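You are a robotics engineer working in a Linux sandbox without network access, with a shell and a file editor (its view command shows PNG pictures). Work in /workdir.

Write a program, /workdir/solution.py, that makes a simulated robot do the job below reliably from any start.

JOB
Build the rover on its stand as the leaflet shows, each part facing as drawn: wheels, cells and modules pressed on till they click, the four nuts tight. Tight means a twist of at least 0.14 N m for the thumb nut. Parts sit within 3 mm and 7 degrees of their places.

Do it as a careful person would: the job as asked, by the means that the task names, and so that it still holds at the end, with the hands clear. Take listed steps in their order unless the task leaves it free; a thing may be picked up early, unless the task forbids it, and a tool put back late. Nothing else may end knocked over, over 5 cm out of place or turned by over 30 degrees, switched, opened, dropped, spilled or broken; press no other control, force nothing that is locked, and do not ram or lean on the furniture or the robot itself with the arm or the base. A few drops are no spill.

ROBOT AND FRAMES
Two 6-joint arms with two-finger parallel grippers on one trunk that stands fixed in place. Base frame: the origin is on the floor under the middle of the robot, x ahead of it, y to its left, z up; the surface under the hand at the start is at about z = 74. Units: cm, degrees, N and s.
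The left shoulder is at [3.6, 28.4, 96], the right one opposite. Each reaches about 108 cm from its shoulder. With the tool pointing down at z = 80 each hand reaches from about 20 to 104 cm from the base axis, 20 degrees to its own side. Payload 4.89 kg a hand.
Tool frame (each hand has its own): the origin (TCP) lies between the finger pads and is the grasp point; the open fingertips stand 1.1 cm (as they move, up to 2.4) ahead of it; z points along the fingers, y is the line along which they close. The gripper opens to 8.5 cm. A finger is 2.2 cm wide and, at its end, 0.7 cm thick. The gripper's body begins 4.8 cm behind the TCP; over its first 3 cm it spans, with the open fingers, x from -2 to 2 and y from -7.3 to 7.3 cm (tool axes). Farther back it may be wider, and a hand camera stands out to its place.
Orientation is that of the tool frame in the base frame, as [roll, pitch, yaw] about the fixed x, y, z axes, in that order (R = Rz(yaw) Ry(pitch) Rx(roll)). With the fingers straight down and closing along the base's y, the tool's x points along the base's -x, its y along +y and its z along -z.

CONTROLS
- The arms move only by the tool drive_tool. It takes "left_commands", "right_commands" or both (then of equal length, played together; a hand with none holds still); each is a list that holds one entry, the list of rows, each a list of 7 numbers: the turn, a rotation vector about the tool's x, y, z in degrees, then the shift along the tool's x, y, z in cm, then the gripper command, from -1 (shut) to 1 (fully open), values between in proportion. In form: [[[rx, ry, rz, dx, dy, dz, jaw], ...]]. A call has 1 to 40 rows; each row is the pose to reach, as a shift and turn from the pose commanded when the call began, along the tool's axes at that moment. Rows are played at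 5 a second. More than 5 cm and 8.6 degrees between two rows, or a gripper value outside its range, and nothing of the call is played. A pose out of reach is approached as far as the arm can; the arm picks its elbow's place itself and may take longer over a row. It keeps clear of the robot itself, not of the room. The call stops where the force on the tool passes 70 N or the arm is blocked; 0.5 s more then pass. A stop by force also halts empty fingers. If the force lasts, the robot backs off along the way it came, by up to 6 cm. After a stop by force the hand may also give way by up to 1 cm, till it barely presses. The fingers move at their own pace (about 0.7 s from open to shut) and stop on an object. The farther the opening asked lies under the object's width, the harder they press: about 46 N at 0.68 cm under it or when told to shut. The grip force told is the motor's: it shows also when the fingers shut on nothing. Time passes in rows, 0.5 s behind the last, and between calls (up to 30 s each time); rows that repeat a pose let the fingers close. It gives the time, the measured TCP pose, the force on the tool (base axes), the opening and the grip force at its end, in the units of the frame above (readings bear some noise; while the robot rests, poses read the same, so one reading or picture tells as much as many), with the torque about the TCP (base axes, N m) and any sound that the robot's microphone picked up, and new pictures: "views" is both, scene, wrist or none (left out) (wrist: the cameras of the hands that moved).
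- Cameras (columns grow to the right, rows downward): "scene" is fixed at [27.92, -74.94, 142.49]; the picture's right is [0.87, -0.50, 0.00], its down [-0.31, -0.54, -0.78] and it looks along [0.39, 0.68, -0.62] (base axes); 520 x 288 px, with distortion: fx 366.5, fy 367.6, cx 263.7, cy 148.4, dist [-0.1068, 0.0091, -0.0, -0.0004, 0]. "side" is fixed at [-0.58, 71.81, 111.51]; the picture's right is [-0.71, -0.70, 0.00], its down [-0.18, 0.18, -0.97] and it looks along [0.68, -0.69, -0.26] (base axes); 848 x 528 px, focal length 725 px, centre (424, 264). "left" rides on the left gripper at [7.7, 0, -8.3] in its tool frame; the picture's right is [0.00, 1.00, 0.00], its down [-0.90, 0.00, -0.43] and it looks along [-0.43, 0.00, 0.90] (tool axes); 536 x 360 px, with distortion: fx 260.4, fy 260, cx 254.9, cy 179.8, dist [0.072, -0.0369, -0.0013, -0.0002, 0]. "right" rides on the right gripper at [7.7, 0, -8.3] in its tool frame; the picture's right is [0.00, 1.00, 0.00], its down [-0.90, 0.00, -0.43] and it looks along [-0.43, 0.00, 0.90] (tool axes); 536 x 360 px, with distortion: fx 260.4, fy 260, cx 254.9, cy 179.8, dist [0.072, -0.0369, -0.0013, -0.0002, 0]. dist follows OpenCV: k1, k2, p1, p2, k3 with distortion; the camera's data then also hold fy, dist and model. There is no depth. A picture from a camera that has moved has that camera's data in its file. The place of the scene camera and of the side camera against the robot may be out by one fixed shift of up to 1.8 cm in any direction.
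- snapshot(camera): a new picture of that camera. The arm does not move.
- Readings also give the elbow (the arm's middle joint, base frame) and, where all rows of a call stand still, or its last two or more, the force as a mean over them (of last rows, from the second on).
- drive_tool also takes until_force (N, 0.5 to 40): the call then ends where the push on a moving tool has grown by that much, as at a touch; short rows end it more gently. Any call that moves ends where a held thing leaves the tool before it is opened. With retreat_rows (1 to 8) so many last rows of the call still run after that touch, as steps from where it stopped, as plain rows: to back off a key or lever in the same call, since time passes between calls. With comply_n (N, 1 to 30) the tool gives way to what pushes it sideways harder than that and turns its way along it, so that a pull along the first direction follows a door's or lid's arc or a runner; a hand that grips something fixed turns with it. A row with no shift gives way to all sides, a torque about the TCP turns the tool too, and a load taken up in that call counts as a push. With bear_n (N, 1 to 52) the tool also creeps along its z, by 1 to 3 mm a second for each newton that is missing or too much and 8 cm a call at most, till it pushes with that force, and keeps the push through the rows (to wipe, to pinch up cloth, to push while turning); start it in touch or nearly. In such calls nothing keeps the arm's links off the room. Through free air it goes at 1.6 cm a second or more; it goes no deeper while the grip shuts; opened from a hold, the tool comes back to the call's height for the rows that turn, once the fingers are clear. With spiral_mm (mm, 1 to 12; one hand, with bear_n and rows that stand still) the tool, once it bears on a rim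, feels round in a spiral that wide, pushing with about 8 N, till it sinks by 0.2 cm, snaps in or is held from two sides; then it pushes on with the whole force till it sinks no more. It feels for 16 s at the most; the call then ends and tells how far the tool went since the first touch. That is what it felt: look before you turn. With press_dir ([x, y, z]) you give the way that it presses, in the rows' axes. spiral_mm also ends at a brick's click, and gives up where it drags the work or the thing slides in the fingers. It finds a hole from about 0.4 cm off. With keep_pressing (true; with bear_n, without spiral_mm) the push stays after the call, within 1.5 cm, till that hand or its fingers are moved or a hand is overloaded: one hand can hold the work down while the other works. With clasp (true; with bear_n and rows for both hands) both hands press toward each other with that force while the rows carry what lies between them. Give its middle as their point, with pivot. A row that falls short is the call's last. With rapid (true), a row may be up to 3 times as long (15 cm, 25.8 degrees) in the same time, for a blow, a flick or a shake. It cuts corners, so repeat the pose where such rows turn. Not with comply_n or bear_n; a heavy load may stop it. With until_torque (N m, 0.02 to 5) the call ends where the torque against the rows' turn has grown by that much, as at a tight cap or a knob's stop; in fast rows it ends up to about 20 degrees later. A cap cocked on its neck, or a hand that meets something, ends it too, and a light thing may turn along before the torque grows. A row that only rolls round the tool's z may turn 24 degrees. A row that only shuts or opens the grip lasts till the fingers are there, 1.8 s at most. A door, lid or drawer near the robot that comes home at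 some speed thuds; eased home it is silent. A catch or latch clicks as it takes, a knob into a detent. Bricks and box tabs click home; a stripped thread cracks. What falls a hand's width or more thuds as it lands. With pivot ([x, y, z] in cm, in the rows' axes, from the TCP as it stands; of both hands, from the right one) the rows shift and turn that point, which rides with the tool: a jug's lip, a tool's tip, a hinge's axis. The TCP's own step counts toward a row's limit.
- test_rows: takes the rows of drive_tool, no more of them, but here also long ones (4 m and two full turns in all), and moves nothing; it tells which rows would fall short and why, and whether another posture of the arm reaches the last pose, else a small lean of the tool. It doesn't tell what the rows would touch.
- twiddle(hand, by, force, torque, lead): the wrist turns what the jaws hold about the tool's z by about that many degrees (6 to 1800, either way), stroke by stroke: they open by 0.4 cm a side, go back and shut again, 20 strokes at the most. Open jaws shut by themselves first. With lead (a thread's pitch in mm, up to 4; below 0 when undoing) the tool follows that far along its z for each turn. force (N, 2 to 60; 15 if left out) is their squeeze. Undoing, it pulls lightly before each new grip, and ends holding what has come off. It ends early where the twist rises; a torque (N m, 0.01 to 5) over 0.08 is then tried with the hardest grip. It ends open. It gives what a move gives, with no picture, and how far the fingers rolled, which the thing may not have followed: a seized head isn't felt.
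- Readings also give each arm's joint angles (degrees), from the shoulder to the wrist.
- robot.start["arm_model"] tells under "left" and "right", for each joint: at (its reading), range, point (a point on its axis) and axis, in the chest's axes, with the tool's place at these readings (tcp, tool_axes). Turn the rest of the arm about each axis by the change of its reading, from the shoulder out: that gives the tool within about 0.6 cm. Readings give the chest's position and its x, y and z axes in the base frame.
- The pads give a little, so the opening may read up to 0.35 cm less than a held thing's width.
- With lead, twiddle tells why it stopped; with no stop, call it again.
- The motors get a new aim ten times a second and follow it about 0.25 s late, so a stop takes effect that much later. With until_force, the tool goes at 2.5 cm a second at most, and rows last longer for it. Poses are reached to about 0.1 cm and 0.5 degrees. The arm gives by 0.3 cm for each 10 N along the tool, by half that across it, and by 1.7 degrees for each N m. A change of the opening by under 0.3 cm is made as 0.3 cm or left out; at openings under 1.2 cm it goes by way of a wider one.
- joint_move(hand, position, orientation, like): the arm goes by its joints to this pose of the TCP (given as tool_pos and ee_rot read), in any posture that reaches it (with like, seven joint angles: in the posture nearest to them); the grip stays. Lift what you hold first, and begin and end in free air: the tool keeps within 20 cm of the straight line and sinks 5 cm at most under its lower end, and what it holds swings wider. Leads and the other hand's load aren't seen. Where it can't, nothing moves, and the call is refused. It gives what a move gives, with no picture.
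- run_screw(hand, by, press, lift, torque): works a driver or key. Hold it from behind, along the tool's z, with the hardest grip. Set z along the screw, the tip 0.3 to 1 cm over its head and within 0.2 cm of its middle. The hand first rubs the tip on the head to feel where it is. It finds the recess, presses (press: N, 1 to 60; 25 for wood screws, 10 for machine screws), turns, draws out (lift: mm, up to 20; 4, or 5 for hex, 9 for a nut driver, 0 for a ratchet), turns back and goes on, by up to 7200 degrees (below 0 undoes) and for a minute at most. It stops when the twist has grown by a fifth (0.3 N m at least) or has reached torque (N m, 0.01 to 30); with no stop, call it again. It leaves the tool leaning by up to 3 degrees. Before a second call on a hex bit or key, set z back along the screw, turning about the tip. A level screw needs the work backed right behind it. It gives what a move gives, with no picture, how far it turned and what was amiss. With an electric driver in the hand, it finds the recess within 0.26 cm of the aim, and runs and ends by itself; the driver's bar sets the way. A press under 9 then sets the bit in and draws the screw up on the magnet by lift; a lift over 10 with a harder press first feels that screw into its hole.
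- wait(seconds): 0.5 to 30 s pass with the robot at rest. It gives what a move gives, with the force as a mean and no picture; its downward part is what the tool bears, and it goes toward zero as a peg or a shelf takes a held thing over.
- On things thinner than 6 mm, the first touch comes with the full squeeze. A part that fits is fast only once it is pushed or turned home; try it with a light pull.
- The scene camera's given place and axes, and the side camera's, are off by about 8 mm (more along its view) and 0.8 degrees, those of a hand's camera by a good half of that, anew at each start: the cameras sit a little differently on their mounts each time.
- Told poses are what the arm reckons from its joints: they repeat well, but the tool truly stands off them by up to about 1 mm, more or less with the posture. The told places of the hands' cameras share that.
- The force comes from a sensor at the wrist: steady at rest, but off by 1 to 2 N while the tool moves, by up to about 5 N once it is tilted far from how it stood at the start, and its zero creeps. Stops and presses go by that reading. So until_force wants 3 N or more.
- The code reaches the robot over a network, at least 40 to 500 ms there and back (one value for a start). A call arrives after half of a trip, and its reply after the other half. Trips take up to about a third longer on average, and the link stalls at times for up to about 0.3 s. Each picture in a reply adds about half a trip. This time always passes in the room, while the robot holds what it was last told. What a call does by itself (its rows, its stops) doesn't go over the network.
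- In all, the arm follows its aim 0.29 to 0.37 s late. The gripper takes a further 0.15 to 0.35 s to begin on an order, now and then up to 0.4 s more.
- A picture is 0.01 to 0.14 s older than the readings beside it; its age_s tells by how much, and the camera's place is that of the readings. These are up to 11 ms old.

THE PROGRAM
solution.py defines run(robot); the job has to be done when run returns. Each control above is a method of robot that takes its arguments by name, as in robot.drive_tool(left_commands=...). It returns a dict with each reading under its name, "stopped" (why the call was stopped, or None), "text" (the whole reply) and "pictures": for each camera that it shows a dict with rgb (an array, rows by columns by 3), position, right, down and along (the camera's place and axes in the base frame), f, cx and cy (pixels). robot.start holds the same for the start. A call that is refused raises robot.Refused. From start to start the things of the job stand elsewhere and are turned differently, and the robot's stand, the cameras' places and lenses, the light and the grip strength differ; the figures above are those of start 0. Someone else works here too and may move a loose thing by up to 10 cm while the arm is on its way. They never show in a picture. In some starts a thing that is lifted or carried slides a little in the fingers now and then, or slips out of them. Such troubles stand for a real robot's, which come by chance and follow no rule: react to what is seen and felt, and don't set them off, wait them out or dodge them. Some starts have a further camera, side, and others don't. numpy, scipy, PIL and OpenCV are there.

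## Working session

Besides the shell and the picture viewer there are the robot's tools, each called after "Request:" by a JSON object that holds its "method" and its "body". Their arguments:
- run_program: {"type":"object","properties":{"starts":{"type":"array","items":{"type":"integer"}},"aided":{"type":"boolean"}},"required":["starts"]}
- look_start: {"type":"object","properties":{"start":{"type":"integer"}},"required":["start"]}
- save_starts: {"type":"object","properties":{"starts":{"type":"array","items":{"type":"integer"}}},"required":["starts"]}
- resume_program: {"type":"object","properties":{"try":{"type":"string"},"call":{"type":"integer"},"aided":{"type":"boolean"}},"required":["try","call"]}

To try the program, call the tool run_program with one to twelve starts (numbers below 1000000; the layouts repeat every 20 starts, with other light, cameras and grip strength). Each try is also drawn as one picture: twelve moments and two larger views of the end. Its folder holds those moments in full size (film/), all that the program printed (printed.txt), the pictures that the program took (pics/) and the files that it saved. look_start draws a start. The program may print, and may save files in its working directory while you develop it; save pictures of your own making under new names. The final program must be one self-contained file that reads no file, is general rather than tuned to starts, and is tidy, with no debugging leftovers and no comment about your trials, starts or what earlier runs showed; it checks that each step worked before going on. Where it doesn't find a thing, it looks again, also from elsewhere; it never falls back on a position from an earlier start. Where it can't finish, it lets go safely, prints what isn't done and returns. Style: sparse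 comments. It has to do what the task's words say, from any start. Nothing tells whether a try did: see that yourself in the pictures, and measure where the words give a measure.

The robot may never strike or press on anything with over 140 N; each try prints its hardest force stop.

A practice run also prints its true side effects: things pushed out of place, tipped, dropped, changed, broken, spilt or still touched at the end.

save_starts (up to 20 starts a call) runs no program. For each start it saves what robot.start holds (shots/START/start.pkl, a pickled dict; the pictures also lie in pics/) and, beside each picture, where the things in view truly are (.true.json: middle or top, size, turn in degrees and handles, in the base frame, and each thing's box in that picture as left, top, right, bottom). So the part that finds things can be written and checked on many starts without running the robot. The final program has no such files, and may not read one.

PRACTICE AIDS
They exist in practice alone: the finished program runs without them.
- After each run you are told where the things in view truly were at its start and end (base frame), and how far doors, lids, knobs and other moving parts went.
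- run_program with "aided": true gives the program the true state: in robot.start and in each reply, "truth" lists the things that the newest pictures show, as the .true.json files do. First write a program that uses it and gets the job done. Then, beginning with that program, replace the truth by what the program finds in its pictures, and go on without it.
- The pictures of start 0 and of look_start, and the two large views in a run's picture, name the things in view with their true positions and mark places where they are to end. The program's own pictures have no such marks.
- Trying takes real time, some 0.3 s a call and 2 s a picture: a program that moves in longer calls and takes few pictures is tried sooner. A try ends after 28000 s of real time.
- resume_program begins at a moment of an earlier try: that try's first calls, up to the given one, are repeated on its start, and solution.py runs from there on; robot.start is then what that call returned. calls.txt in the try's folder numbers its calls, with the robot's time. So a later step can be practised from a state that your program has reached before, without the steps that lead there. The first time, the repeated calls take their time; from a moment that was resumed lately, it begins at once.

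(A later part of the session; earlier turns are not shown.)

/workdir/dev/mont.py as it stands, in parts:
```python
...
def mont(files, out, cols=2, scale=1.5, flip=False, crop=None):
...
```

```bash
cd /workdir && cat src/h_plan.py src/i_moves.py
```

```text
# ---------------------------------------------------------------- planning

TRAYS_SKIN = TRAYS.skin(0.4)
TRAYS_SKIN = TRAYS_SKIN[TRAYS_SKIN[:, 2] > 0.1]
HAND_SKIN = HAND_BODY.skin(2.5)
PLAY = 0.45
HOVER = 1.0
REGRIP = 1.5


def near_box(points, low, high):
    for k in (2, 0, 1):
        points = points[(points[:, k] > low[k]) & (points[:, k] < high[k])]
    return points


@functools.cache
def fingers(opening, closed):
    shape = finger_shape(opening, closed)
    return shape, shape.points(np.arange(len(shape)).repeat(8), np.tile(list(itertools.product((-1, 1), repeat=3)), (len(shape), 1)))


class Room:
    """Points on everything that the hands keep clear of."""

    def __init__(self, bench, without=()):
        parts = [part for part in bench.built + bench.loose if part not in without]
        self.leaflet, self.wall = bench.leaflet, bench.rim[1][0]
        self.points = np.vstack([apply(bench.stand, TRAYS_SKIN), bench.leaflet_skin, *(part.skin for part in parts)])

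    def tree(self):
        return cKDTree(self.points)

    def clearance(self, tool, opening, closed=None):
        """How much room the fingers have; the hand's body has to have half a centimetre more."""
        shape, corners = fingers(round(opening, 2), closed)
        local = apply(inverse(tool), self.points)
        body = apply(tool, HAND_SKIN)
        gaps = [apply(tool, corners)[:, 2].min() - TABLE, body[:, 2].min() - TABLE - 0.5, self.wall - body[:, 0].max(), 2.0]
        for solid, points, extra in ((shape, near_box(local, (-3.5, -9.5, -8), (3.5, 9.5, 4.2)), 0),
                                     (HAND_BODY, near_box(local, (-8.5, -10, -33), (13, 10, -2.3)), 0.5)):
            if len(points):
                gaps.append(solid.distance(points).min() - extra)
        return min(gaps)

    def admits(self, hand, tool):
        """Whether the arm reaches the pose, or each of many, with its links clear."""
        slack, roll, links = hand.posture(tool)
        leaflet = self.leaflet.distance(links.reshape(-1, 3)).reshape(links.shape[:-1])
        clear = (links[..., 2] > TABLE + 11) & (links[..., 0] < self.wall - 4) & (leaflet > 7)
        return (slack > 0) & (np.abs(roll) < 162) & clear.all(0)

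    def room_for(self, points):
        return min(self.tree.query(points, distance_upper_bound=5)[0].min(), 5)


@functools.cache
def grasps(kind):
    """Tool poses in the part's frame, with the width gripped and a cost for how little the pads cover."""
    found = []
    for axis, width, middle, half in kind.grips:
        face = np.array(middle) + np.array(list(itertools.product(spaced(7, 1), repeat=3))) * half
        across = Z if axis is not Z else X
        for sign, degrees in itertools.product((1, -1), range(0, 360, 15)):
            ahead = apply(spin(axis, degrees), -across)
            turn = np.c_[np.cross(sign * axis, ahead), sign * axis, ahead]
            extent = np.abs(ahead) @ half
            for depth, aside in itertools.product(np.arange(extent + 0.3, min(0.1, 0.7 - extent), -0.2 - extent / 10), kind.asides):
                tool = frame(turn, middle + turn @ (aside, 0, depth - fingertip(width)))
                x, _, z = apply(inverse(tool), face).T
                cover = np.mean((np.abs(x) < 1.15) & (z < fingertip(width) - 0.15))
                own = apply(inverse(tool), kind.skin)
                if cover > 0.3 and fingers(width + 0.2, None)[0].distance(own).min() > 0 and own[:, 2].min() > -4.2:
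                    found.append((tool, width, 2 * (1 - cover) ** 2 + 0.3 * abs(aside) + 0.1 * abs(depth - extent)))
    return [np.array(column) for column in zip(*found)]


def way_out(tool):
    """Upward, but along the pads."""
    return unit(Z - tool[2, 1] * tool[:3, 1])


class Stop:
    """A place where a part lies or is to lie, with a cost for each hand, turn of the part and grasp.

    A cost is a lower bound until the grasp's clearance has been checked.
    """

    def __init__(self, place, room, hands):
        self.place, self.kind, self.room, self.hands = place, place.kind, room, hands
        poses, self.widths, _ = grasps(self.kind)
        self.tools = place.pose @ np.array(self.kind.same)[:, None] @ poses
        tilt = np.degrees(np.arccos(np.clip(-self.tools[..., 2, 2], -1, 1)))
        sideways = np.degrees(np.arcsin(np.abs(self.tools[..., 2, 1]).clip(0, 1)))
        usable = (tilt < place.most_tilt) & (sideways < 33)
        for width in np.unique(self.widths):
            chosen = usable & (self.widths == width)
            corners = np.vstack([fingers(round(width + PLAY, 2), width)[1], HAND_SKIN[::3]])
            usable[chosen] = (self.tools[chosen][:, 2, :3] @ corners.T).min(1) + self.tools[chosen][:, 2, 3] > TABLE + 0.08
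        tools, leaning = self.tools[usable], (tilt / 100 + (tilt / 60) ** 2 + sideways / 25)[usable]
        self.costs = np.full((len(hands), *usable.shape), np.inf)
        for costs, hand in zip(self.costs, hands):
            slack, roll, _ = hand.posture(tools)
            reached = room.admits(hand, tools) & hand.reaches(shift(0, 0, 9) @ tools)
            costs[usable] = np.where(reached, leaning + (roll / 200) ** 2 + np.maximum(0, 1 - slack / 6), np.inf)
        self.bounds, self.checked = self.costs.min(1), np.zeros(usable.shape, bool)

    def gap(self, tool, width, room):
        """The least clearance on the way in and out, beyond what is needed."""
        ways = [way_out(tool) * rise for rise in (0, 1.5, 4)] + [self.place.out * (self.place.depth + HOVER)] * (self.place.depth > 0)
        least = 2.0
        for way in ways:
            if least > 0:
                least = min(least, room.clearance(shift(way) @ tool, width + PLAY, width) - self.place.least_gap)
        return least

    def check(self, hand, grasp):
        """The tool's pose for the grasp if its cost stands; else None, with the cost brought up to date."""
        same = self.costs[hand, :, grasp].argmin()
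        if self.checked[same, grasp]:
            return self.tools[same, grasp]
        gap = self.gap(self.tools[same, grasp], self.widths[grasp], self.room)
        self.costs[:, same, grasp] += 4 * max(0, 0.27 - gap) if gap > 0 else np.inf
        self.checked[same, grasp] = True
        self.bounds[:, grasp] = self.costs[:, :, grasp].min(1)
        if self.checked.sum() > 1200:
            self.costs[:, ~self.checked] = np.inf
            self.bounds = self.costs.min(1)
        return None


class Hop:
    """One carry of a part: from stop to stop, with the hand, the tool's poses at both ends and the width gripped."""

    def __init__(self, cost=np.inf, source=None, target=None, hand=None, start=None, end=None, width=None):
        self.cost, self.source, self.target, self.hand, self.start, self.end, self.width = cost, source, target, hand, start, end, width


def cheapest(hops):
    return min(hops, key=lambda hop: hop.cost, default=Hop())


def hop_bounds(source, target):
    return grasps(source.kind)[2] + source.bounds + target.bounds


def best_hop(source, target, limit=np.inf):
    while True:
        bounds = hop_bounds(source, target)
        hand, grasp = np.unravel_index(bounds.argmin(), bounds.shape)
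        if bounds[hand, grasp] >= limit:
            return Hop()
        end = target.check(hand, grasp)
        start = None if end is None else source.check(hand, grasp)
        if start is not None:
            return Hop(bounds[hand, grasp], source, target, source.hands[hand], start, end, source.widths[grasp])


def hop_to_any(source, layovers, target=None):
    """The best hop to one of the layovers, counting the hop from there to the target."""
    def bound(layover):
        return hop_bounds(source, layover).min() + layover.place.cost + (hop_bounds(layover, target).min() + REGRIP if target else 0)

    best = Hop()
    for layover in sorted(layovers, key=bound)[:30]:
        if bound(layover) < best.cost - 0.2:
            onward = layover.place.cost + (best_hop(layover, target, best.cost).cost + REGRIP if target else 0)
            hop = best_hop(source, layover, best.cost - onward) if onward < best.cost else Hop()
            hop.cost += onward
            best = cheapest([best, hop])
    return best


def free_spots(bench, part, room):
    """A few open places on the table, each with a cost."""
    grid = apply(bench.stand, list(itertools.product(np.arange(-17, 15, 1.5), np.arange(-44, 45, 1.5), [0])))
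    wheels = [step.seat(bench).skin for step in ORDER if step.kind.name == 'wheel']
    space = cKDTree(np.vstack([room.points, *wheels])[::3, :2]).query(grid[:, :2])[0]
    space = np.minimum(space, np.minimum(grid[:, :2] - bench.rim[0], bench.rim[1] - grid[:, :2]).min(1)) - part.kind.radius
    costs = np.where(space > 1.2, 0.15 * np.maximum(0, 6 - space) + 0.01 * np.linalg.norm(grid - part.middle, axis=1), np.inf)
    spots = []
    while len(spots) < 4 and costs.min() < np.inf:
        spots.append((grid[costs.argmin()], costs.min()))
        costs[np.linalg.norm(grid - spots[-1][0], axis=1) < 18] = np.inf
    return spots


def layovers(bench, part, room, hands):
    """Stops where the part can be set down for a new grip: on the table, or in its slot of the holder."""
    kind, places = part.kind, []
    for (spot, cost), rest, yaw in itertools.product(free_spots(bench, part, room), kind.steady, range(0, 360, 45)):
        pose = spin(Z, yaw) @ rest
        if not any(gap(place.pose, shift(spot))[0] < 8 and kind.turn_between(pose, place.pose) < 10 for place in places):
            pose = bench.ground.settle(kind, moved(pose, spot - apply(pose, kind.middle))[None])[0]
            places.append(Place(kind, pose, cost=cost))
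    for yaw in (0, 180) if kind.name in SLOTS else ():
        slot = Place(kind, bench.stand @ placed(*SLOTS[kind.name], HOLDER_TOP, spin(Z, yaw)), PLUG, cost=0.5)
        if not slot.blockers(bench, part):
            places.append(slot)
    return [Stop(place, room, hands) for place in places if gap(place.pose, part.pose)[0] > 1 or kind.turn_between(place.pose, part.pose) > 30]


def route(bench, part, seat, hands, without=()):
    """The first hop of the best way for the part to its seat, or out of the way if there is no seat."""
    room = Room(bench, [part, *without])
    source = Stop(Place(part.kind, part.pose), room, hands)
    if seat is None:
        return hop_to_any(source, [stop for stop in layovers(bench, part, room, hands) if gap(stop.place.pose, part.pose)[0] > 6])
    target = Stop(seat, room, hands)
    hop = best_hop(source, target)
    if hop.cost < 3.6 or best_hop(source, source).cost + best_hop(target, target).cost == np.inf:
        return hop
    stops = layovers(bench, part, room, hands)
    hop = cheapest([hop, hop_to_any(source, stops, target)])
    for _ in range(4 if hop.cost == np.inf else 0):
        last = hop_to_any(target, stops)
        if last.cost < np.inf:
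            onward = hop_to_any(source, stops, last.target)
            onward.cost += last.cost + REGRIP
            hop = cheapest([hop, onward])
            stops = [stop for stop in stops if angle(stop.place.pose[2, :3], last.target.place.pose[2, :3]) > 20]
    return hop


def plan(bench, parts, seat, hands, patience=2):
    """The next hop toward getting one of the parts into the seat; it may be one that clears the way."""
    blockers = [other for other in seat.blockers(bench) if other not in parts[:1] or len(parts) > 1] if seat else []
    if any(other in parts for other in blockers):
        parts = [next(other for other in blockers if other in parts)]
        blockers.remove(parts[0])
    for part in parts if not blockers else ():
        hop = route(bench, part, seat, hands)
        if hop.cost < np.inf:
            return part, hop
    for part in parts if not blockers else ():
        hop = route(bench, part, seat, hands, bench.loose)
        for other in bench.loose if hop.cost < np.inf else ():
            alone = Room(bench, [rest for rest in bench.loose if rest is not other])
            if other is not part and min(hop.source.gap(hop.start, hop.width, alone), hop.target.gap(hop.end, hop.width, alone)) <= 0:
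                blockers.append(other)
    return plan(bench, blockers, None, hands, patience - 1) if blockers and patience else (None, Hop())


# ---------------------------------------------------------------- looking and moving about

PLATE = CHASSIS[(CHASSIS.material == MATERIALS.index('red')) & (CHASSIS.centre[:, 2] < FLOOR)]


def spot_chassis(view):
    """The stand's rough pose from the largest red patch, or None."""
    red = (LIKELIHOOD[:, MATERIALS.index('red')] > np.maximum(LIKELIHOOD_BEST - 0.1, 0))[colour_bins(view)]
    count, labels, stats, _ = cv2.connectedComponentsWithStats(cv2.morphologyEx(red.astype(np.uint8), cv2.MORPH_CLOSE, np.ones((7, 7))))
    if count < 2 or stats[1:, 4].max() < 1500:
        return None
    rays, eye = view.rays(np.argwhere(labels == 1 + stats[1:, 4].argmax())[:, ::-1]), view.pose[:3, 3]
    spots = (eye + rays * (TABLE + FLOOR - eye[2]) / rays[:, 2:])[:, :2]
    middle, sides, turn = cv2.minAreaRect(spots.astype(np.float32))
    if not (10.5 < min(sides) < 15 and 17 < max(sides) < 23):
        return None
    return shift(*middle, TABLE) @ spin(Z, (turn + (0 if sides[0] > sides[1] else 90) + 90) % 180 - 90)


class Worker:
    """The two hands at the bench: looks, travels and parks."""

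    def __init__(self, robot):
        self.hands = [Hand(robot, name) for name in HANDS]
        self.bench = None

    def settle_in(self):
        """Finds the stand, corrects the cameras' mounts on it and maps the table."""
        for hand in self.hands:
            hand.go(hand.park, jaw=WIDE)
        stand = None
        for hand, x, y in ((self.hands[0], 50, 8), (self.hands[0], 45, 24), (self.hands[1], 50, -8), (self.hands[1], 45, -24)):
            if stand is None:
                self.park_other(hand)
                hand.go(moved(DOWN, (x, y, 108)))
                stand = spot_chassis(hand.look())
        if stand is None:
            raise Setback('the chassis is not in sight')
        views, belief = [], stiffness((0.1, 0.1, 5), (2, 2, 0.1))
        for hand in self.hands:
            self.park_other(hand)
            own = []
            for distance, heading, tilt in ((27, 0, 18), (26, 40, 25), (27, -40, 12), (26, -50, 35), (24, -90, 30)):
                pose = camera_aimed(apply(stand, (0, 0, 3)), distance, hand.side * heading, tilt)
                if hand.reaches(pose):
                    hand.go(pose)
                    own.append(hand.look())
            for x, y in ((-11, 16), (-11, 40)):
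                pose = camera_aimed(apply(stand, (x, hand.side * y, 0)), 33, 0, 15)
                if hand.reaches(pose):
                    hand.go(pose)
                    own.append(hand.look())
            rough = fit(PLATE, stand, own[:-2], [], belief, ROUGH, True)[0]
            hand.stand, support = fit(Shape.union([CHASSIS, TRAYS]), rough, own, [], belief, FINE, True, stand)
            if support < 0.3:
                raise Setback('the chassis does not look as in the leaflet')
            stand, views = hand.stand, views + own
        self.bench = Bench(twisted(stand, twist_between(stand, self.hands[0].stand) / 2), views)
        self.bench.update(views + self.sweep(((13, 18), (13, 42)), 0))

    def sweep(self, places, heading):
        """Pictures of the table at these places to both sides of the stand."""
        views = []
        for hand in sorted(self.hands, key=lambda hand: gap(hand.aim, hand.park)[0], reverse=True):
            room = Room(self.bench)
            for x, y in places:
                poses = (camera_aimed(apply(self.bench.stand, (x, hand.side * y, 0)), 33, hand.side * heading, tilt) for tilt in (15, 25, 35))
                pose = next((pose for pose in poses if room.admits(hand, pose) and room.clearance(pose, WIDE) > 1.5), None)
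                if pose is not None:
                    self.travel(hand, pose, jaw=WIDE)
                    views.append(hand.look())
        return views

    def park_other(self, hand):
        for other in self.hands:
            if other is not hand and gap(other.aim, other.park)[0] > 1:
                if self.bench is None:
                    other.go(moved(other.aim, (*other.aim[:2, 3], other.park[2, 3])), other.park)
                else:
                    other.follow(self.path(other, other.park))

    def path(self, hand, end, opening=WIDE, load=None):
        """Poses that lead to the end by way of a height at which all is clear; load: points held, in the tool's frame."""
        room, start = Room(self.bench), hand.aim
        load = np.zeros((0, 3)) if load is None else load[::len(load) // 150 + 1]
        lowest = np.vstack([fingers(round(opening, 2), None)[1], HAND_SKIN, load])

        def clear(tool):
            return (apply(tool, lowest)[:, 2].min() > TABLE + 6.5 and room.clearance(tool, opening) > 1
                    and (not len(load) or room.room_for(apply(tool, load)) > 1) and room.admits(hand, tool))

        for pull, height in itertools.product((0, 8, 16), np.maximum(start[2, 3], end[2, 3]) + np.array([0, 2.5, 5, 8, 12, 17, 23])):
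            over = [moved(pose, (*pose[:2, 3], height)) for pose in (start, end)]
            vias = [over[0], *([shift(-pull, 0, 0) @ pose for pose in over] if pull else []), over[1]]
            across = [pose for a, b in zip(vias, vias[1:]) for pose in hand.line(a, b)]
            if all(clear(pose) for pose in across):
                return hand.line(start, over[0]) * int(height > start[2, 3] + 0.1) + across + hand.line(over[1], end)
        raise Setback('there is no clear way')

    def travel(self, hand, end, jaw=None, load=None):
        self.park_other(hand)
        for _ in range(2):
            stopped = hand.follow(self.path(hand, end, max(hand.opening, jaw or 0), load), jaw=jaw)
            if stopped:
                raise Setback(f'the {hand.name} hand {stopped.split(";")[0]}')
            if gap(hand.pose, end)[0] < 0.8:
                return
        raise Setback(f'the {hand.name} hand falls short')

    def viewpoints(self, hand, part, heading):
        """Tool poses for close pictures of a part from two sides, the last about at the heading."""
        room, scenery, target = Room(self.bench), Shape.union(self.bench.scenery(part)), part.middle + 0.4 * Z
        probes = part.skin[::len(part.kind.skin) // 30]

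        def viewpoint(turn, least_share):
            for distance, tilt in itertools.product((17.5, 20, 23, 27), (25, 15, 35)):
                pose = camera_aimed(target, distance + max(0, part.kind.radius - 5), heading + turn, tilt)
                eye = apply(pose, CAMERA[:3, 3])
                if room.admits(hand, pose) and pose[2, 3] > TABLE + 8.2 and room.clearance(pose, WIDE) > 1.2:
                    depth = part.shape.cast(eye, unit(probes - eye))[0]
                    if np.mean(scenery.cast(eye, unit(probes - eye))[0] > np.minimum(depth, np.linalg.norm(probes - eye, axis=1))) >= least_share:
                        return pose
            return None

        chosen = []
        for least_share, turn in itertools.product((0.75, 0.4, 0), (0, 80, -80, 40, -40, 120, -120, 160, -160)):
            if len(chosen) < 2 and all(abs(wrap(turn - other)) > (65 if least_share else 30) for other, _ in chosen):
                pose = viewpoint(turn, least_share)
                if pose is not None:
                    chosen.append((turn, pose))
        if not chosen:
            raise Setback(f'the {part.kind.name} is out of sight')
        return [pose for _, pose in sorted(chosen, key=lambda option: -abs(option[0]))]

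    def close_look(self, hand, part, heading):
        views = []
        for pose in self.viewpoints(hand, part, heading):
            self.travel(hand, pose, jaw=WIDE)
            views.append(hand.look())
        return views
```

```bash
cd /workdir && cat src/j_build.py; for f in rec.py px.py p2.py lg.sh build.sh off.py t11.py; do echo "#### $f"; cat dev/$f; done
```

```text
# ---------------------------------------------------------------- building

TWIST = 0.2


class Hold:
    """A part in a hand; its pose is in the tool's frame."""

    def __init__(self, bench, hand, part, width):
        self.bench, self.hand, self.kind, self.width = bench, hand, part.kind, width
        axis, _, middle, _ = min(self.kind.grips, key=lambda grip: abs(grip[1] - width))
        held = inverse(hand.pose) @ part.pose
        same = max(self.kind.same, key=lambda same: abs((held @ same)[1, :3] @ axis))
        closing = (held @ same)[:3, :3] @ axis
        squared = swing(closing, Y * np.sign(closing[1])) @ moved(held, (0, 0, 0))
        self.pose = moved(squared, apply(held @ same, middle) * (1, 0, 1) - apply(squared @ same, middle))
        view = hand.look()
        self.first, self.support = self.measure(view, self.pose)
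        self.pose = self.measure(view, self.pose, (0.3, 1, 0.3), (0.05, 0.02, 0.03), 0.015)[0]
        self.start = self.pose

    def measure(self, view, pose, degrees=(0.3, 4, 0.3), cm=(0.2, 0.02, 0.2), sizing=0.0):
        belief = stiffness(degrees, cm, view.tool[:3, :3])
        found, support = fit(self.kind.shape, view.tool @ pose, [view], self.bench.scenery(), belief, ROUGH[2:] + FINE, sizing=sizing)
        return inverse(view.tool) @ found, support

    def review(self, view):
        """Follows the part if it has slid in the fingers."""
        found, support = self.measure(view, self.first)
        before, after = (apply(pose, self.kind.middle) for pose in (self.first, found))
        aside = np.linalg.norm(np.cross(after - before, unit(before - CAMERA[:3, 3])))
        log('review', dtw(self.first, found), 'aside %.3f' % aside, round(support, 2), round(self.support, 2))
        if aside > 0.06 or gap(self.first, found)[1] > 3:
            self.pose = found @ inverse(self.first) @ self.start

    @property
    def skin(self):
        return apply(self.pose, self.kind.skin)


class Builder(Worker):
    def fill(self, step):
        """Gets a part into the seat, with new grips and new tries as needed."""
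        setbacks = 0
        for _ in range(40):
            try:
                if self.advance(step):
                    return
            except Setback as setback:
                print(f'{step.kind.name}: {setback}')
                log('SETBACK', setback)
                setbacks += 1
                self.let_go()
                if setbacks > 7:
                    break
        raise Setback(f'the {step.kind.name} could not be put in')

    def advance(self, step):
        """One look or one carry toward filling the seat; returns whether that is done."""
        bench, seat = self.bench, step.seat(self.bench)
        parts = self.find(seat)
        part, hop = plan(bench, parts, seat, self.hands)
        if part is None:
            raise Setback('no grip is free')
        log('plan', part.kind.name, show(part.pose), hop.hand.name, round(hop.cost, 2), show(hop.start), '->', show(hop.end), 'seat' if hop.target.place is seat else 'layover')
        if part.seen_by is not hop.hand:
            self.inspect(hop.hand, part, lean_and_heading(hop.start)[1])
            return False
        hold, place = self.pick(part, hop), hop.target.place
        pose = self.put(hold, place, hop.end)
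        if place is not seat:
            bench.loose.append(Part(part.kind, pose))
            return False
        self.confirm(hop.hand, step)
        return True

    def find(self, seat):
        """The loose parts of the seat's kind, the handiest first."""
        bench = self.bench
        for places, heading in SWEEPS:
            if not any(part.kind is seat.kind for part in bench.loose):
                bench.update(self.sweep(places, heading))
        parts = [part for part in bench.loose if part.kind is seat.kind]
        if not parts:
            raise Setback('none is in sight')

        def effort(part):
            room = Room(bench, [part])
            stops = Stop(Place(part.kind, part.pose), room, self.hands), Stop(seat, room, self.hands)
            return min(best_hop(*stops).cost, 9) + 0.005 * gap(part.pose, seat.pose)[0] - 0.3 * bool(part.seen_by)

        return sorted(parts, key=effort) if len(parts) > 1 else parts

    def inspect(self, hand, part, heading):
        """Decides anew from close pictures how the part lies."""
        bench = self.bench
        views = self.close_look(hand, part, heading)
        bench.loose.remove(part)
        known = list(bench.loose)
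        bench.update(views, [part])
        for found in bench.loose:
            if found not in known and found.kind is part.kind and np.linalg.norm(found.middle - part.middle) < 2.5:
                q = bench.level(found, views)
                found.pose, found.seen_by, found.views = found.kind.squared(found.pose), hand, views
                log('inspected', found.kind.name, dtw(part.pose, found.pose), show(found.pose), round(q, 2), np.round(found.rate, 2))
                return
        raise Setback('it is no longer where it was')

    def pick(self, part, hop):
        bench, hand, up = self.bench, hop.hand, way_out(hop.start)
        play = next((play for play in (1.4, 1.0, 0.7) if hop.source.room.clearance(hop.start, hop.width + play, hop.width) > 0.15), PLAY)
        self.travel(hand, shift(4.5 * up) @ hop.start, jaw=hop.width + play)
        view, planned, part.seen_by = hand.look(), part.pose, None
        if not bench.shows(part, [view]):
            bench.update([view])
            raise Setback('it has been moved')
        bench.level(part, part.views + [view])
        log('regrasp fit', dtw(planned, part.pose))
        grasp = part.pose @ inverse(planned) @ hop.start
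        if hand.go(shift(2.5 * up) @ grasp, grasp, step=0.5, until_force=5) and gap(hand.pose, grasp)[0] > 0.5:
            raise Setback('the fingers met something')
        log('at grasp', dtw(grasp, hand.pose))
        if abs(hand.grip(0) - hop.width + 0.1) > 0.35:
            hand.grip(hop.width + play)
            raise Setback('the grip missed')
        bench.loose.remove(part)
        hold = Hold(bench, hand, part, hop.width)
        log('hold', show(hold.pose), 'pre', dtw(inverse(hand.pose) @ part.pose, hold.pose), 'free', dtw(hold.pose, hold.first), round(hold.support, 2))
        hand.go(shift(3 * up) @ hand.aim, step=0.75)
        return hold

    def put(self, hold, place, end):
        """Carries the part to the place, makes it fast and lets go; returns its pose."""
        hand, kind = hold.hand, hold.kind
        goal = place.pose @ min(kind.same, key=lambda same: gap(place.pose @ same @ inverse(hold.pose), end)[1])
        self.travel(hand, shift(place.out * (place.depth + HOVER)) @ goal @ inverse(hold.pose), load=hold.skin)
        view, hand.tare = hand.look(), hand.read('force')
        hold.review(view)
        if place.host:
            goal = self.bench.realign(place.host, [view], [kind.shape.at(view.tool @ hold.pose)]) @ goal
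        if place.depth:
            self.insert(hold, place, goal @ inverse(hold.pose))
        else:
            hand.go(shift(0, 0, 0.5) @ goal @ inverse(hold.pose), step=0.5)
            hand.push(shift(0, 0, -0.1) @ goal @ inverse(hold.pose))
            self.ease(hand, Z)
        pose = hand.pose @ hold.pose
        hand.grip(hold.width + PLAY)
        hand.go(shift(4.5 * way_out(hand.aim)) @ hand.aim, step=0.75)
        return pose

    def ease(self, hand, out):
        """Takes the push off."""
        hand.push(shift(out * ((hand.pose - hand.aim)[:3, 3] @ out)) @ hand.aim, step=0.4)

    def insert(self, hold, place, end):
        hand, out = hold.hand, place.out

        def state(tag):
            log('   ', tag, 'left %.2f F %.1f' % ((hand.pose - end)[:3, 3] @ out, hand.force @ out), dtw(end, hand.pose))

        hand.go(shift(out * (place.depth + 0.3)) @ end, step=0.3)
        state('above')
        hand.push(shift(out * (place.depth - 0.3)) @ end)
        state('mouth')
        if hand.force @ out > 4:
            hand.look()
            self.ease(hand, out)
            hand.play([hand.aim] * 3, bear_n=9, spiral_mm=3, press_dir=(-out @ hand.aim[:3, :3]).tolist())
            state('spiral')
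            aside = (hand.pose - end)[:3, 3]
            end = shift(aside - out * (aside @ out)) @ end
        if place.fastening == 'thread':
            return self.screw(hold, place, end)
        if place.depth > 1:
            hand.push(shift(out * 0.4) @ end, step=0.25, until_force=8)
            state('near')
        hand.push(shift(-out * 0.1) @ end)
        state('home')
        for _ in range(10 if place.fastening else 0):
            if 'snap' in hand.reply['text'] or 'click' in hand.reply['text'] or hand.force @ out > 50:
                break
            hand.push(shift(-out * 0.25) @ hand.aim)
            state('press')
        hand.look()
        self.ease(hand, out)
        state('eased')

    def screw(self, hold, place, end):
        """Sets the nut on its thread and runs it down till it is tight."""
        hand = hold.hand
        hand.push(shift(0, 0, 0.42) @ end)
        for _ in range(4):
            stopped = hand.call('twiddle', hand=hand.name, by=1800, force=20, torque=TWIST, lead=1.0)['stopped']
            hand.forget_aim()
            log('twiddle', dtw(end, hand.pose))
            if stopped:
                break

    def confirm(self, hand, step):
        """Checks in close pictures that the part sits in its place."""
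        bench, seat = self.bench, step.seat(self.bench)
        part = Part(seat.kind, seat.pose)
        bench.built.append(part)
        views = self.close_look(hand, part, lean_and_heading(hand.aim)[1])
        bench.built.remove(part)
        bench.realign(seat.host, views, [part.shape])
        seat = step.seat(bench)
        part.pose = seat.pose
        pose, support = fit(part.kind.shape, seat.pose, views, bench.scenery(), stiffness(5, 0.3), ROUGH[1:] + FINE, sizing=0.01)
        log('CHECK', seat.kind.name, dtw(seat.pose, pose), show(inverse(seat.host.pose) @ pose), round(support, 2), bench.shows(part, views))
        if seat.kind.name in ('deck', 'board'):
            part.pose = fit(part.kind.shape, seat.pose, views, bench.scenery(), stiffness((0.1, 0.1, 1), (0.1, 0.1, 0.03)), sizing=0.005)[0]
        bench.built.append(part)
        bench.ground = bench.survey_ground()

    def let_go(self):
        for hand in self.hands:
            if hand.jaw == 0:
                hand.grip(hand.opening + 1)
                hand.go(shift(0, 0, 5) @ hand.aim, step=1)


SWEEPS = ((((0, 8), (-12, 14), (-12, 38), (10, 38), (10, 18)), 0), (((0, 0), (-10, 25), (8, 25), (0, 45)), 60))
#### rec.py


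# ---- development recorder
import pickle as _pickle, time as _time, copyreg as _copyreg, io as _io, traceback as _tb
np.set_printoptions(precision=3, suppress=True, linewidth=190)
_N = {'views': 0, 'calls': 0, 't0': _time.time()}
_LOG = open('log.txt', 'w', buffering=1)
def log(*a):
    print('[%d %.0fs]' % (_N['calls'], _time.time() - _N['t0']), *a, file=_LOG)
def show(p): return '%s %s' % (p[:3, 3].round(3), Rotation.from_matrix(p[:3, :3]).as_euler('xyz', degrees=True).round(2))
def dtw(a, b):
    t = twist_between(a, b); return 'd%s r%s' % (t[3:].round(3), np.degrees(t[:3]).round(2))
def _look(self):
    r = self.robot.snapshot(camera=self.name); picture = r['pictures'][self.name]; _N['calls'] += 1
    d = dict(picture); d['reading'] = {k: v for k, v in self.reply.items() if k not in ('pictures', 'arm_model')}; d['hand'] = self.name; d['mount'] = self.mount.copy()
    v = View(picture, self.mount, self.pose, self.opening); v.name = 'v%03d' % _N['views']; _N['views'] += 1
    _pickle.dump(d, open(v.name + '.pkl', 'wb')); log('look', self.name, v.name)
    return v
Hand.look = _look
def _call(self, control, **arguments):
    self.reply = r = getattr(self.robot, control)(**arguments); _N['calls'] += 1
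    rows = arguments.get(self.name + '_commands'); opts = {k: v for k, v in arguments.items() if not k.endswith('_commands')}
    extra = [l for l in r['text'].split('\n') if not any(l.startswith(p) for p in ('left_', 'right_', 't:', 'chest'))]
    log('  ', self.name[0], control, len(rows[0]) if rows else '', opts or '', 't%.0f' % r['t'], self.read('tool_pos'), 'F', self.read('force').round(1), 'T', self.read('wrist_torque').round(2), 'w', self.opening, 'g', self.read('grip_force'), ' | '.join(extra)[:400])
    return r
Hand.call = _call
class _P(_pickle.Pickler):
    def persistent_id(self, o):
        if isinstance(o, Kind): return 'kind:' + o.name
        if o is _N.get('robot'): return 'robot'
        if isinstance(o, type) and globals().get(o.__name__) is o and o.__module__ == __name__: return 'class:' + o.__name__
class _U(_pickle.Unpickler):
    def persistent_load(self, i):
        return _N['robot'] if i == 'robot' else KINDS[i[5:]] if i.startswith('kind:') else globals()[i[6:]]
def save(state, tag=''):
    _P(open('state%04d.pk' % _N['calls'], 'wb')).dump((state, _N['calls'], _N['views'])); log('SAVED', _N['calls'], tag)
def load(path):
    state, _N['calls'], _N['views'] = _U(open(path, 'rb')).load(); return state
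#### px.py
def resume(robot, path):
    _N['robot']=robot; old=load(path); w=Builder.__new__(Builder); w.__dict__.update(old.__dict__); b=w.bench
    for h in w.hands: h.reply=robot.start
    if not b.built or b.built[0].kind.name!='chassis': b.built.insert(0,Part(KINDS['chassis'],b.stand))
    for p in b.loose+b.built: p.seen_by=None; p.views=[]
    return w
def goon(w,steps=None):
    for i in steps or range(len(w.bench.built)-1,len(ORDER)):
        log('==== SEAT',i,ORDER[i].kind.name); w.fill(ORDER[i])
        for p in w.bench.loose+w.bench.built: p.seen_by=None; p.views=[]
        save(w,ORDER[i].kind.name)
#### p2.py
def run(robot):
    w=resume(robot,'/workdir/runs/014_start13/state0320.pk'); h=w.hands[1]; h.forget_aim(); h.jaw=0; h.tare=h.read('force')
    end=shift(0,0.046,-1.003)@h.pose
    for dx,dy in ((0,0),(0.1,0),(-0.1,0),(0.2,0),(-0.2,0),(0.4,0),(0,0.12),(0,-0.12),(0,0.3)):
        a=shift(dx,dy,1.0)@end
        h.play([shift(0,0,0.6)@h.aim,a,a,*h.line(a,shift(0,0,-0.6)@a,0.15),shift(0,0,-0.6)@a]); log('PROBE',dx,dy,dtw(end,h.pose),h.force.round(1))
#### lg.sh
#!/bin/bash
# show last log, compact
cd /workdir/runs; f=${2:-$(ls -d 0* | tail -1)}; cat $f/log.txt | sed 's/ *|* *[a-z]* joints allow a turn[^]]*]//; s/; the commanded pose now lies[^|]*got//; s/stopped in row \([0-9]*\) ([a-z]* hand): the force on the tool changed by as much as was asked/FORCESTOP\1/; s/  */ /g' | grep -v ' look ' | grep -vE "${1:-^$}"
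#### build.sh
#!/bin/bash
# usage: build.sh [extra dev files...]
cd /workdir; cat src/[a-z]_*.py "$@" > solution.py; python3 -c "import ast;ast.parse(open('solution.py').read())"
#### off.py
"""offline helpers"""
import sys,glob,pickle,json,time,os; sys.path.insert(0,'/workdir/dev')
import numpy as np
for _f in sorted(glob.glob('/workdir/src/[a-z]_*.py')): exec(compile(open(_f).read(),_f,'exec'))
from mont import mont
def log(*a): pass
def dtw(a, b):
    t = twist_between(a, b); return 'd%s r%s' % (t[3:].round(3), np.degrees(t[:3]).round(2))
np.set_printoptions(precision=3,suppress=True,linewidth=170)
SURVEYS={int(d.split('start')[1]):d for d in sorted(glob.glob('/workdir/runs/00[67]_start*'))}
def loadview(f,mounts=None):
    p=pickle.load(open(f,'rb')); r=p['reading']; hand=p['hand']
    v=View(p,mounts[hand] if mounts else p['mount'],frame(Rotation.from_euler('xyz',r[hand+'_ee_rot'],degrees=True).as_matrix(),r[hand+'_tool_pos']),r[hand+'_opening']); v.name=f.split('/')[-1][:-4]; v.side=hand; v.extra=p; return v
def loadrun(d,mounts=None): return [loadview(f,mounts) for f in sorted(glob.glob(d+'/v*.pkl'))]
def show(p): return '%s %s'%(p[:3,3].round(3),Rotation.from_matrix(p[:3,:3]).as_euler('xyz',degrees=True).round(2))
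def bgr(v): return np.clip(255*(np.maximum(v.image,0)*v.table/255)**0.75,0,255)[:,:,::-1].astype(np.uint8)
def draw(v,items,scenery=(),size=420,r=None,c=None):
    """items: [(shape,pose)]; zoomed on the first"""
    E=[(Edges(v,sh,pose,scenery,2),pose) for sh,pose in items]
    e,pose=E[0]
    uv=v.project(apply(pose,e.points)) if len(e.points) else v.project(pose[None,:3,3]); c=(uv.min(0)+uv.max(0))/2 if c is None else c; r=r or max(np.ptp(uv,axis=0).max()/2*1.25,15); s=size/2/r
    M=np.array([[-s,0,size/2+s*c[0]],[0,-s,size/2+s*c[1]]])
    im=cv2.warpAffine(bgr(v),M,(size,size),flags=cv2.INTER_CUBIC)
    for e,pose in E:
      if len(e.points):
        uv=v.project(apply(pose,e.points)); _,w,_=e.match(apply(pose,e.points),0.8)
        for p,n,ww in zip(uv,e.normal,w):
          t=n[::-1]*(1,-1); a,b=[tuple(int(16*q) for q in M@np.r_[p+k*t,1]) for k in(-.8,.8)]
          cv2.line(im,a,b,(0,255,0) if ww>.25 else (255,0,255),1,cv2.LINE_AA,4)
    cv2.putText(im,getattr(v,'name',''),(4,14),0,.5,(0,255,255),1)
    return im
def truth(s):
    out={}
    for f in glob.glob(f'/workdir/shots/{s}/pics/*.true.json'):
        for t in json.load(open(f))['things']: out[(t['name'],tuple(t['centre']))]=t
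    return list(out.values())
class FakeRobot:
    def __init__(self,s): self.start=pickle.load(open(f'/workdir/shots/{s}/start.pkl','rb'))
def loadbench(s,file='det.pkl'):
    stand,rim,leaf,parts=pickle.load(open('/workdir/dev/'+file,'rb'))[s]
    b=Bench.__new__(Bench); b.stand,b.rim,b.leaflet,b.built=stand,rim,Shape(*leaf),[Part(KINDS['chassis'],stand)]; b.leaflet_skin=b.leaflet.skin(1.0); b.ground=b.survey_ground()
    b.loose=[Part(KINDS[n],KINDS[n].squared(p)) for n,p in parts]; return b
#### t11.py
from off import *
t=time.time(); print({k.name:len(grasps(k)[0]) for k in KINDS.values()},time.time()-t)
if len(sys.argv)<2:
  for k in KINDS.values(): print(k.name,[(r[2,:3].round(2).tolist(),round(float(m),2)) for r,m in zip(*resting(k)[1:])])
def sim(b,H):
    line=[]
    for step in ORDER:
        seat=step.seat(b)
        k=seat.kind; txt=[]; t=time.time()
        for n in range(7):
            parts=sorted((p for p in b.loose if p.kind is k),key=lambda p:route_guess(b,p,seat,H))
            p,h=plan(b,parts,seat,H)
            if p is None: txt.append('NONE'); b.loose.remove(parts[0]); break
            pl=h.target.place
            txt.append('%s%s%.1f(%d/%d)%s'%('' if p.kind is k else '['+p.kind.name+']',h.hand.name[0],h.cost,angle(h.start[:3,2],-Z),angle(h.end[:3,2],-Z),'' if pl is seat else 'slot' if pl.depth else 'tab'))
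            if pl is seat: b.loose.remove(p); break
            p.pose=pl.pose
        b.built.append(Part(k,seat.pose)); t=time.time()-t
        if len(txt)>1 or k.name in SLOTS or t>2 or 'NONE' in txt or h.cost>1.5: line.append(k.name+' '+'>'.join(txt)+(' %ds'%t if t>2 else ''))
    return ', '.join(line)
def route_guess(b,p,seat,H):
    room=Room(b,[p]); return best_hop(Stop(Place(p.kind,p.pose),room,H),Stop(seat,room,H)).cost
if __name__=='__main__':
  for s in map(int,sys.argv[1:]):
    b=loadbench(s,'gt.pkl'); R=FakeRobot(s); H=[Hand(R,n) for n in HANDS]; t=time.time()
    print(s,sim(b,H),round(time.time()-t,1),flush=True)
```

```bash
cd /workdir && ls runs pics shots | head -150; ls runs/016_start13 | head -80; ls dev
```

```text
pics:
a.png
det0.png
det1.png
det12.png
det13.png
det16.png
det19.png
det2.png
det3.png
det7.png
det9.png
m.png
m2.png
m3.png
ov0.png
ov10.png
ov15.png
ov5.png

runs:
002_start0
003_start0
004_start0
005_start0
006_start1
006_start2
007_start0
007_start12
007_start13
007_start16
007_start19
007_start3
007_start7
007_start9
008_start13
009_start13
010_start13
011_start13
012_start13
013_start13
014_start13
015_start13
016_start13
017_start13

shots:
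0
1
10
11
12
13
14
15
16
17
18
19
2
3
4
5
6
7
8
9
calls.txt
film
film.png
log.txt
pics
printed.txt
solution.py
state0350.pk
state0395.pk
state0425.pk
state0455.pk
v109.pkl
v110.pkl
v111.pkl
v112.pkl
v113.pkl
v114.pkl
v115.pkl
v116.pkl
v117.pkl
v118.pkl
v119.pkl
v120.pkl
v121.pkl
v122.pkl
v123.pkl
v124.pkl
v125.pkl
v126.pkl
v127.pkl
v128.pkl
v129.pkl
v130.pkl
v131.pkl
v132.pkl
v133.pkl
v134.pkl
v135.pkl
v136.pkl
v137.pkl
v138.pkl
v139.pkl
v140.pkl
v141.pkl
v142.pkl
v143.pkl
v144.pkl
v145.pkl
v146.pkl
ba.py
build.sh
cal.pkl
col.pkl
crop.py
d1.py
d2.py
d3.py
d4.py
d5.py
det.pkl
dims.py
e1.py
e2.py
e3.py
e4.py
e5.py
fd.py
geo.py
gt.pkl
he0r.npy
lg.sh
mont.py
off.py
p1.py
p2.py
px.py
rec.py
sv.py
t1.py
t10.py
t11.py
t2.py
t3.py
t4.py
t5.py
t6.py
t7.py
t8.py
t9.py
xlib.py
```

View /workdir/start0/pics/000_side.png

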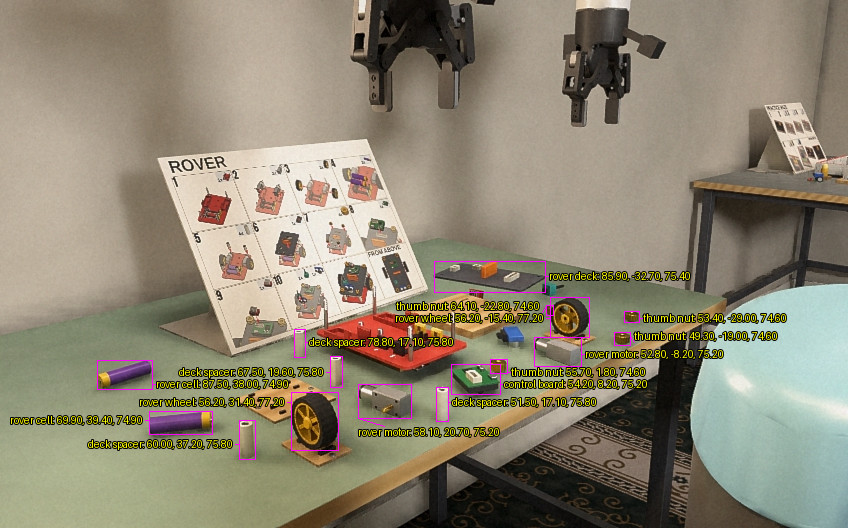

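```bash
cd /workdir && cat dev/mont.py; for s in $(seq 0 19); do echo -n "$s: "; ls shots/$s/pics | grep png | tr '\n' ' '; echo; done; ls runs/007_start12 | head -50
```

```text
import sys, cv2, numpy as np
def mont(files, out, cols=2, scale=1.5, flip=False, crop=None):
    ims=[]
    for f in files:
        i=cv2.imread(f) if isinstance(f,str) else f
        if crop: i=i[crop[1]:crop[3],crop[0]:crop[2]]
        if flip: i=i[::-1,::-1]
        i=cv2.resize(i,None,fx=scale,fy=scale,interpolation=cv2.INTER_CUBIC)
        if isinstance(f,str): cv2.putText(i,f.split('/')[-1][:-4],(4,16),0,0.55,(0,255,255),2)
        ims.append(i)
    h=max(i.shape[0] for i in ims); w=max(i.shape[1] for i in ims)
    ims=[cv2.copyMakeBorder(i,0,h-i.shape[0],0,w-i.shape[1],0) for i in ims]
    while len(ims)%cols: ims.append(np.zeros_like(ims[0]))
    cv2.imwrite(out,np.vstack([np.hstack(ims[k:k+cols]) for k in range(0,len(ims),cols)]))
if __name__=='__main__':
    import argparse
    a=argparse.ArgumentParser(); a.add_argument('files',nargs='+'); a.add_argument('-o',default='/workdir/pics/m.png'); a.add_argument('-c',type=int,default=2); a.add_argument('-s',type=float,default=1.5); a.add_argument('-f',action='store_true'); a.add_argument('--crop',type=int,nargs=4)
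    n=a.parse_args(); mont(n.files,n.o,n.c,n.s,n.f,n.crop)
0: 000_left.png 000_right.png 000_scene.png 000_side.png 
1: 000_left.png 000_right.png 000_scene.png 000_side.png 
2: 000_left.png 000_right.png 000_scene.png 000_side.png 
3: 000_left.png 000_right.png 000_scene.png 000_side.png 
4: 000_left.png 000_right.png 000_scene.png 000_side.png 
5: 000_left.png 000_right.png 000_scene.png 000_side.png 
6: 000_left.png 000_right.png 000_scene.png 000_side.png 
7: 000_left.png 000_right.png 000_scene.png 000_side.png 
8: 000_left.png 000_right.png 000_scene.png 000_side.png 
9: 000_left.png 000_right.png 000_scene.png 000_side.png 
10: 000_left.png 000_right.png 000_scene.png 000_side.png 
11: 000_left.png 000_right.png 000_scene.png 000_side.png 
12: 000_left.png 000_right.png 000_scene.png 000_side.png 
13: 000_left.png 000_right.png 000_scene.png 000_side.png 
14: 000_left.png 000_right.png 000_scene.png 000_side.png 
15: 000_left.png 000_right.png 000_scene.png 000_side.png 
16: 000_left.png 000_right.png 000_scene.png 000_side.png 
17: 000_left.png 000_right.png 000_scene.png 000_side.png 
18: 000_left.png 000_right.png 000_scene.png 000_side.png 
19: 000_left.png 000_right.png 000_scene.png 000_side.png 
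calls.txt
film
film.png
pics
printed.txt
solution.py
v000.pkl
v001.pkl
v002.pkl
v003.pkl
v004.pkl
v005.pkl
v006.pkl
v007.pkl
v008.pkl
v009.pkl
v010.pkl
v011.pkl
v012.pkl
v013.pkl
v014.pkl
v015.pkl
v016.pkl
v017.pkl
v018.pkl
```

```bash
cd /workdir && cat > dev/leaf.py <<'E'
from off import *
# rectify the leaflet from the side camera in each layout
ims=[]
for s in range(20):
    im=cv2.imread(f'/workdir/shots/{s}/pics/000_side.png'); 
    hsv=im.astype(int); m=((hsv.min(2)>165)&(np.ptp(hsv,axis=2)<60)).astype(np.uint8)
    m=cv2.morphologyEx(m,cv2.MORPH_CLOSE,np.ones((9,9)))
    ims.append(cv2.resize(im,None,fx=0.55,fy=0.55,interpolation=cv2.INTER_AREA))
mont(ims,'/workdir/pics/m.png',4,1)
E
cd dev && OMP_NUM_THREADS=1 python3 leaf.py
```

```text
(no output)
```

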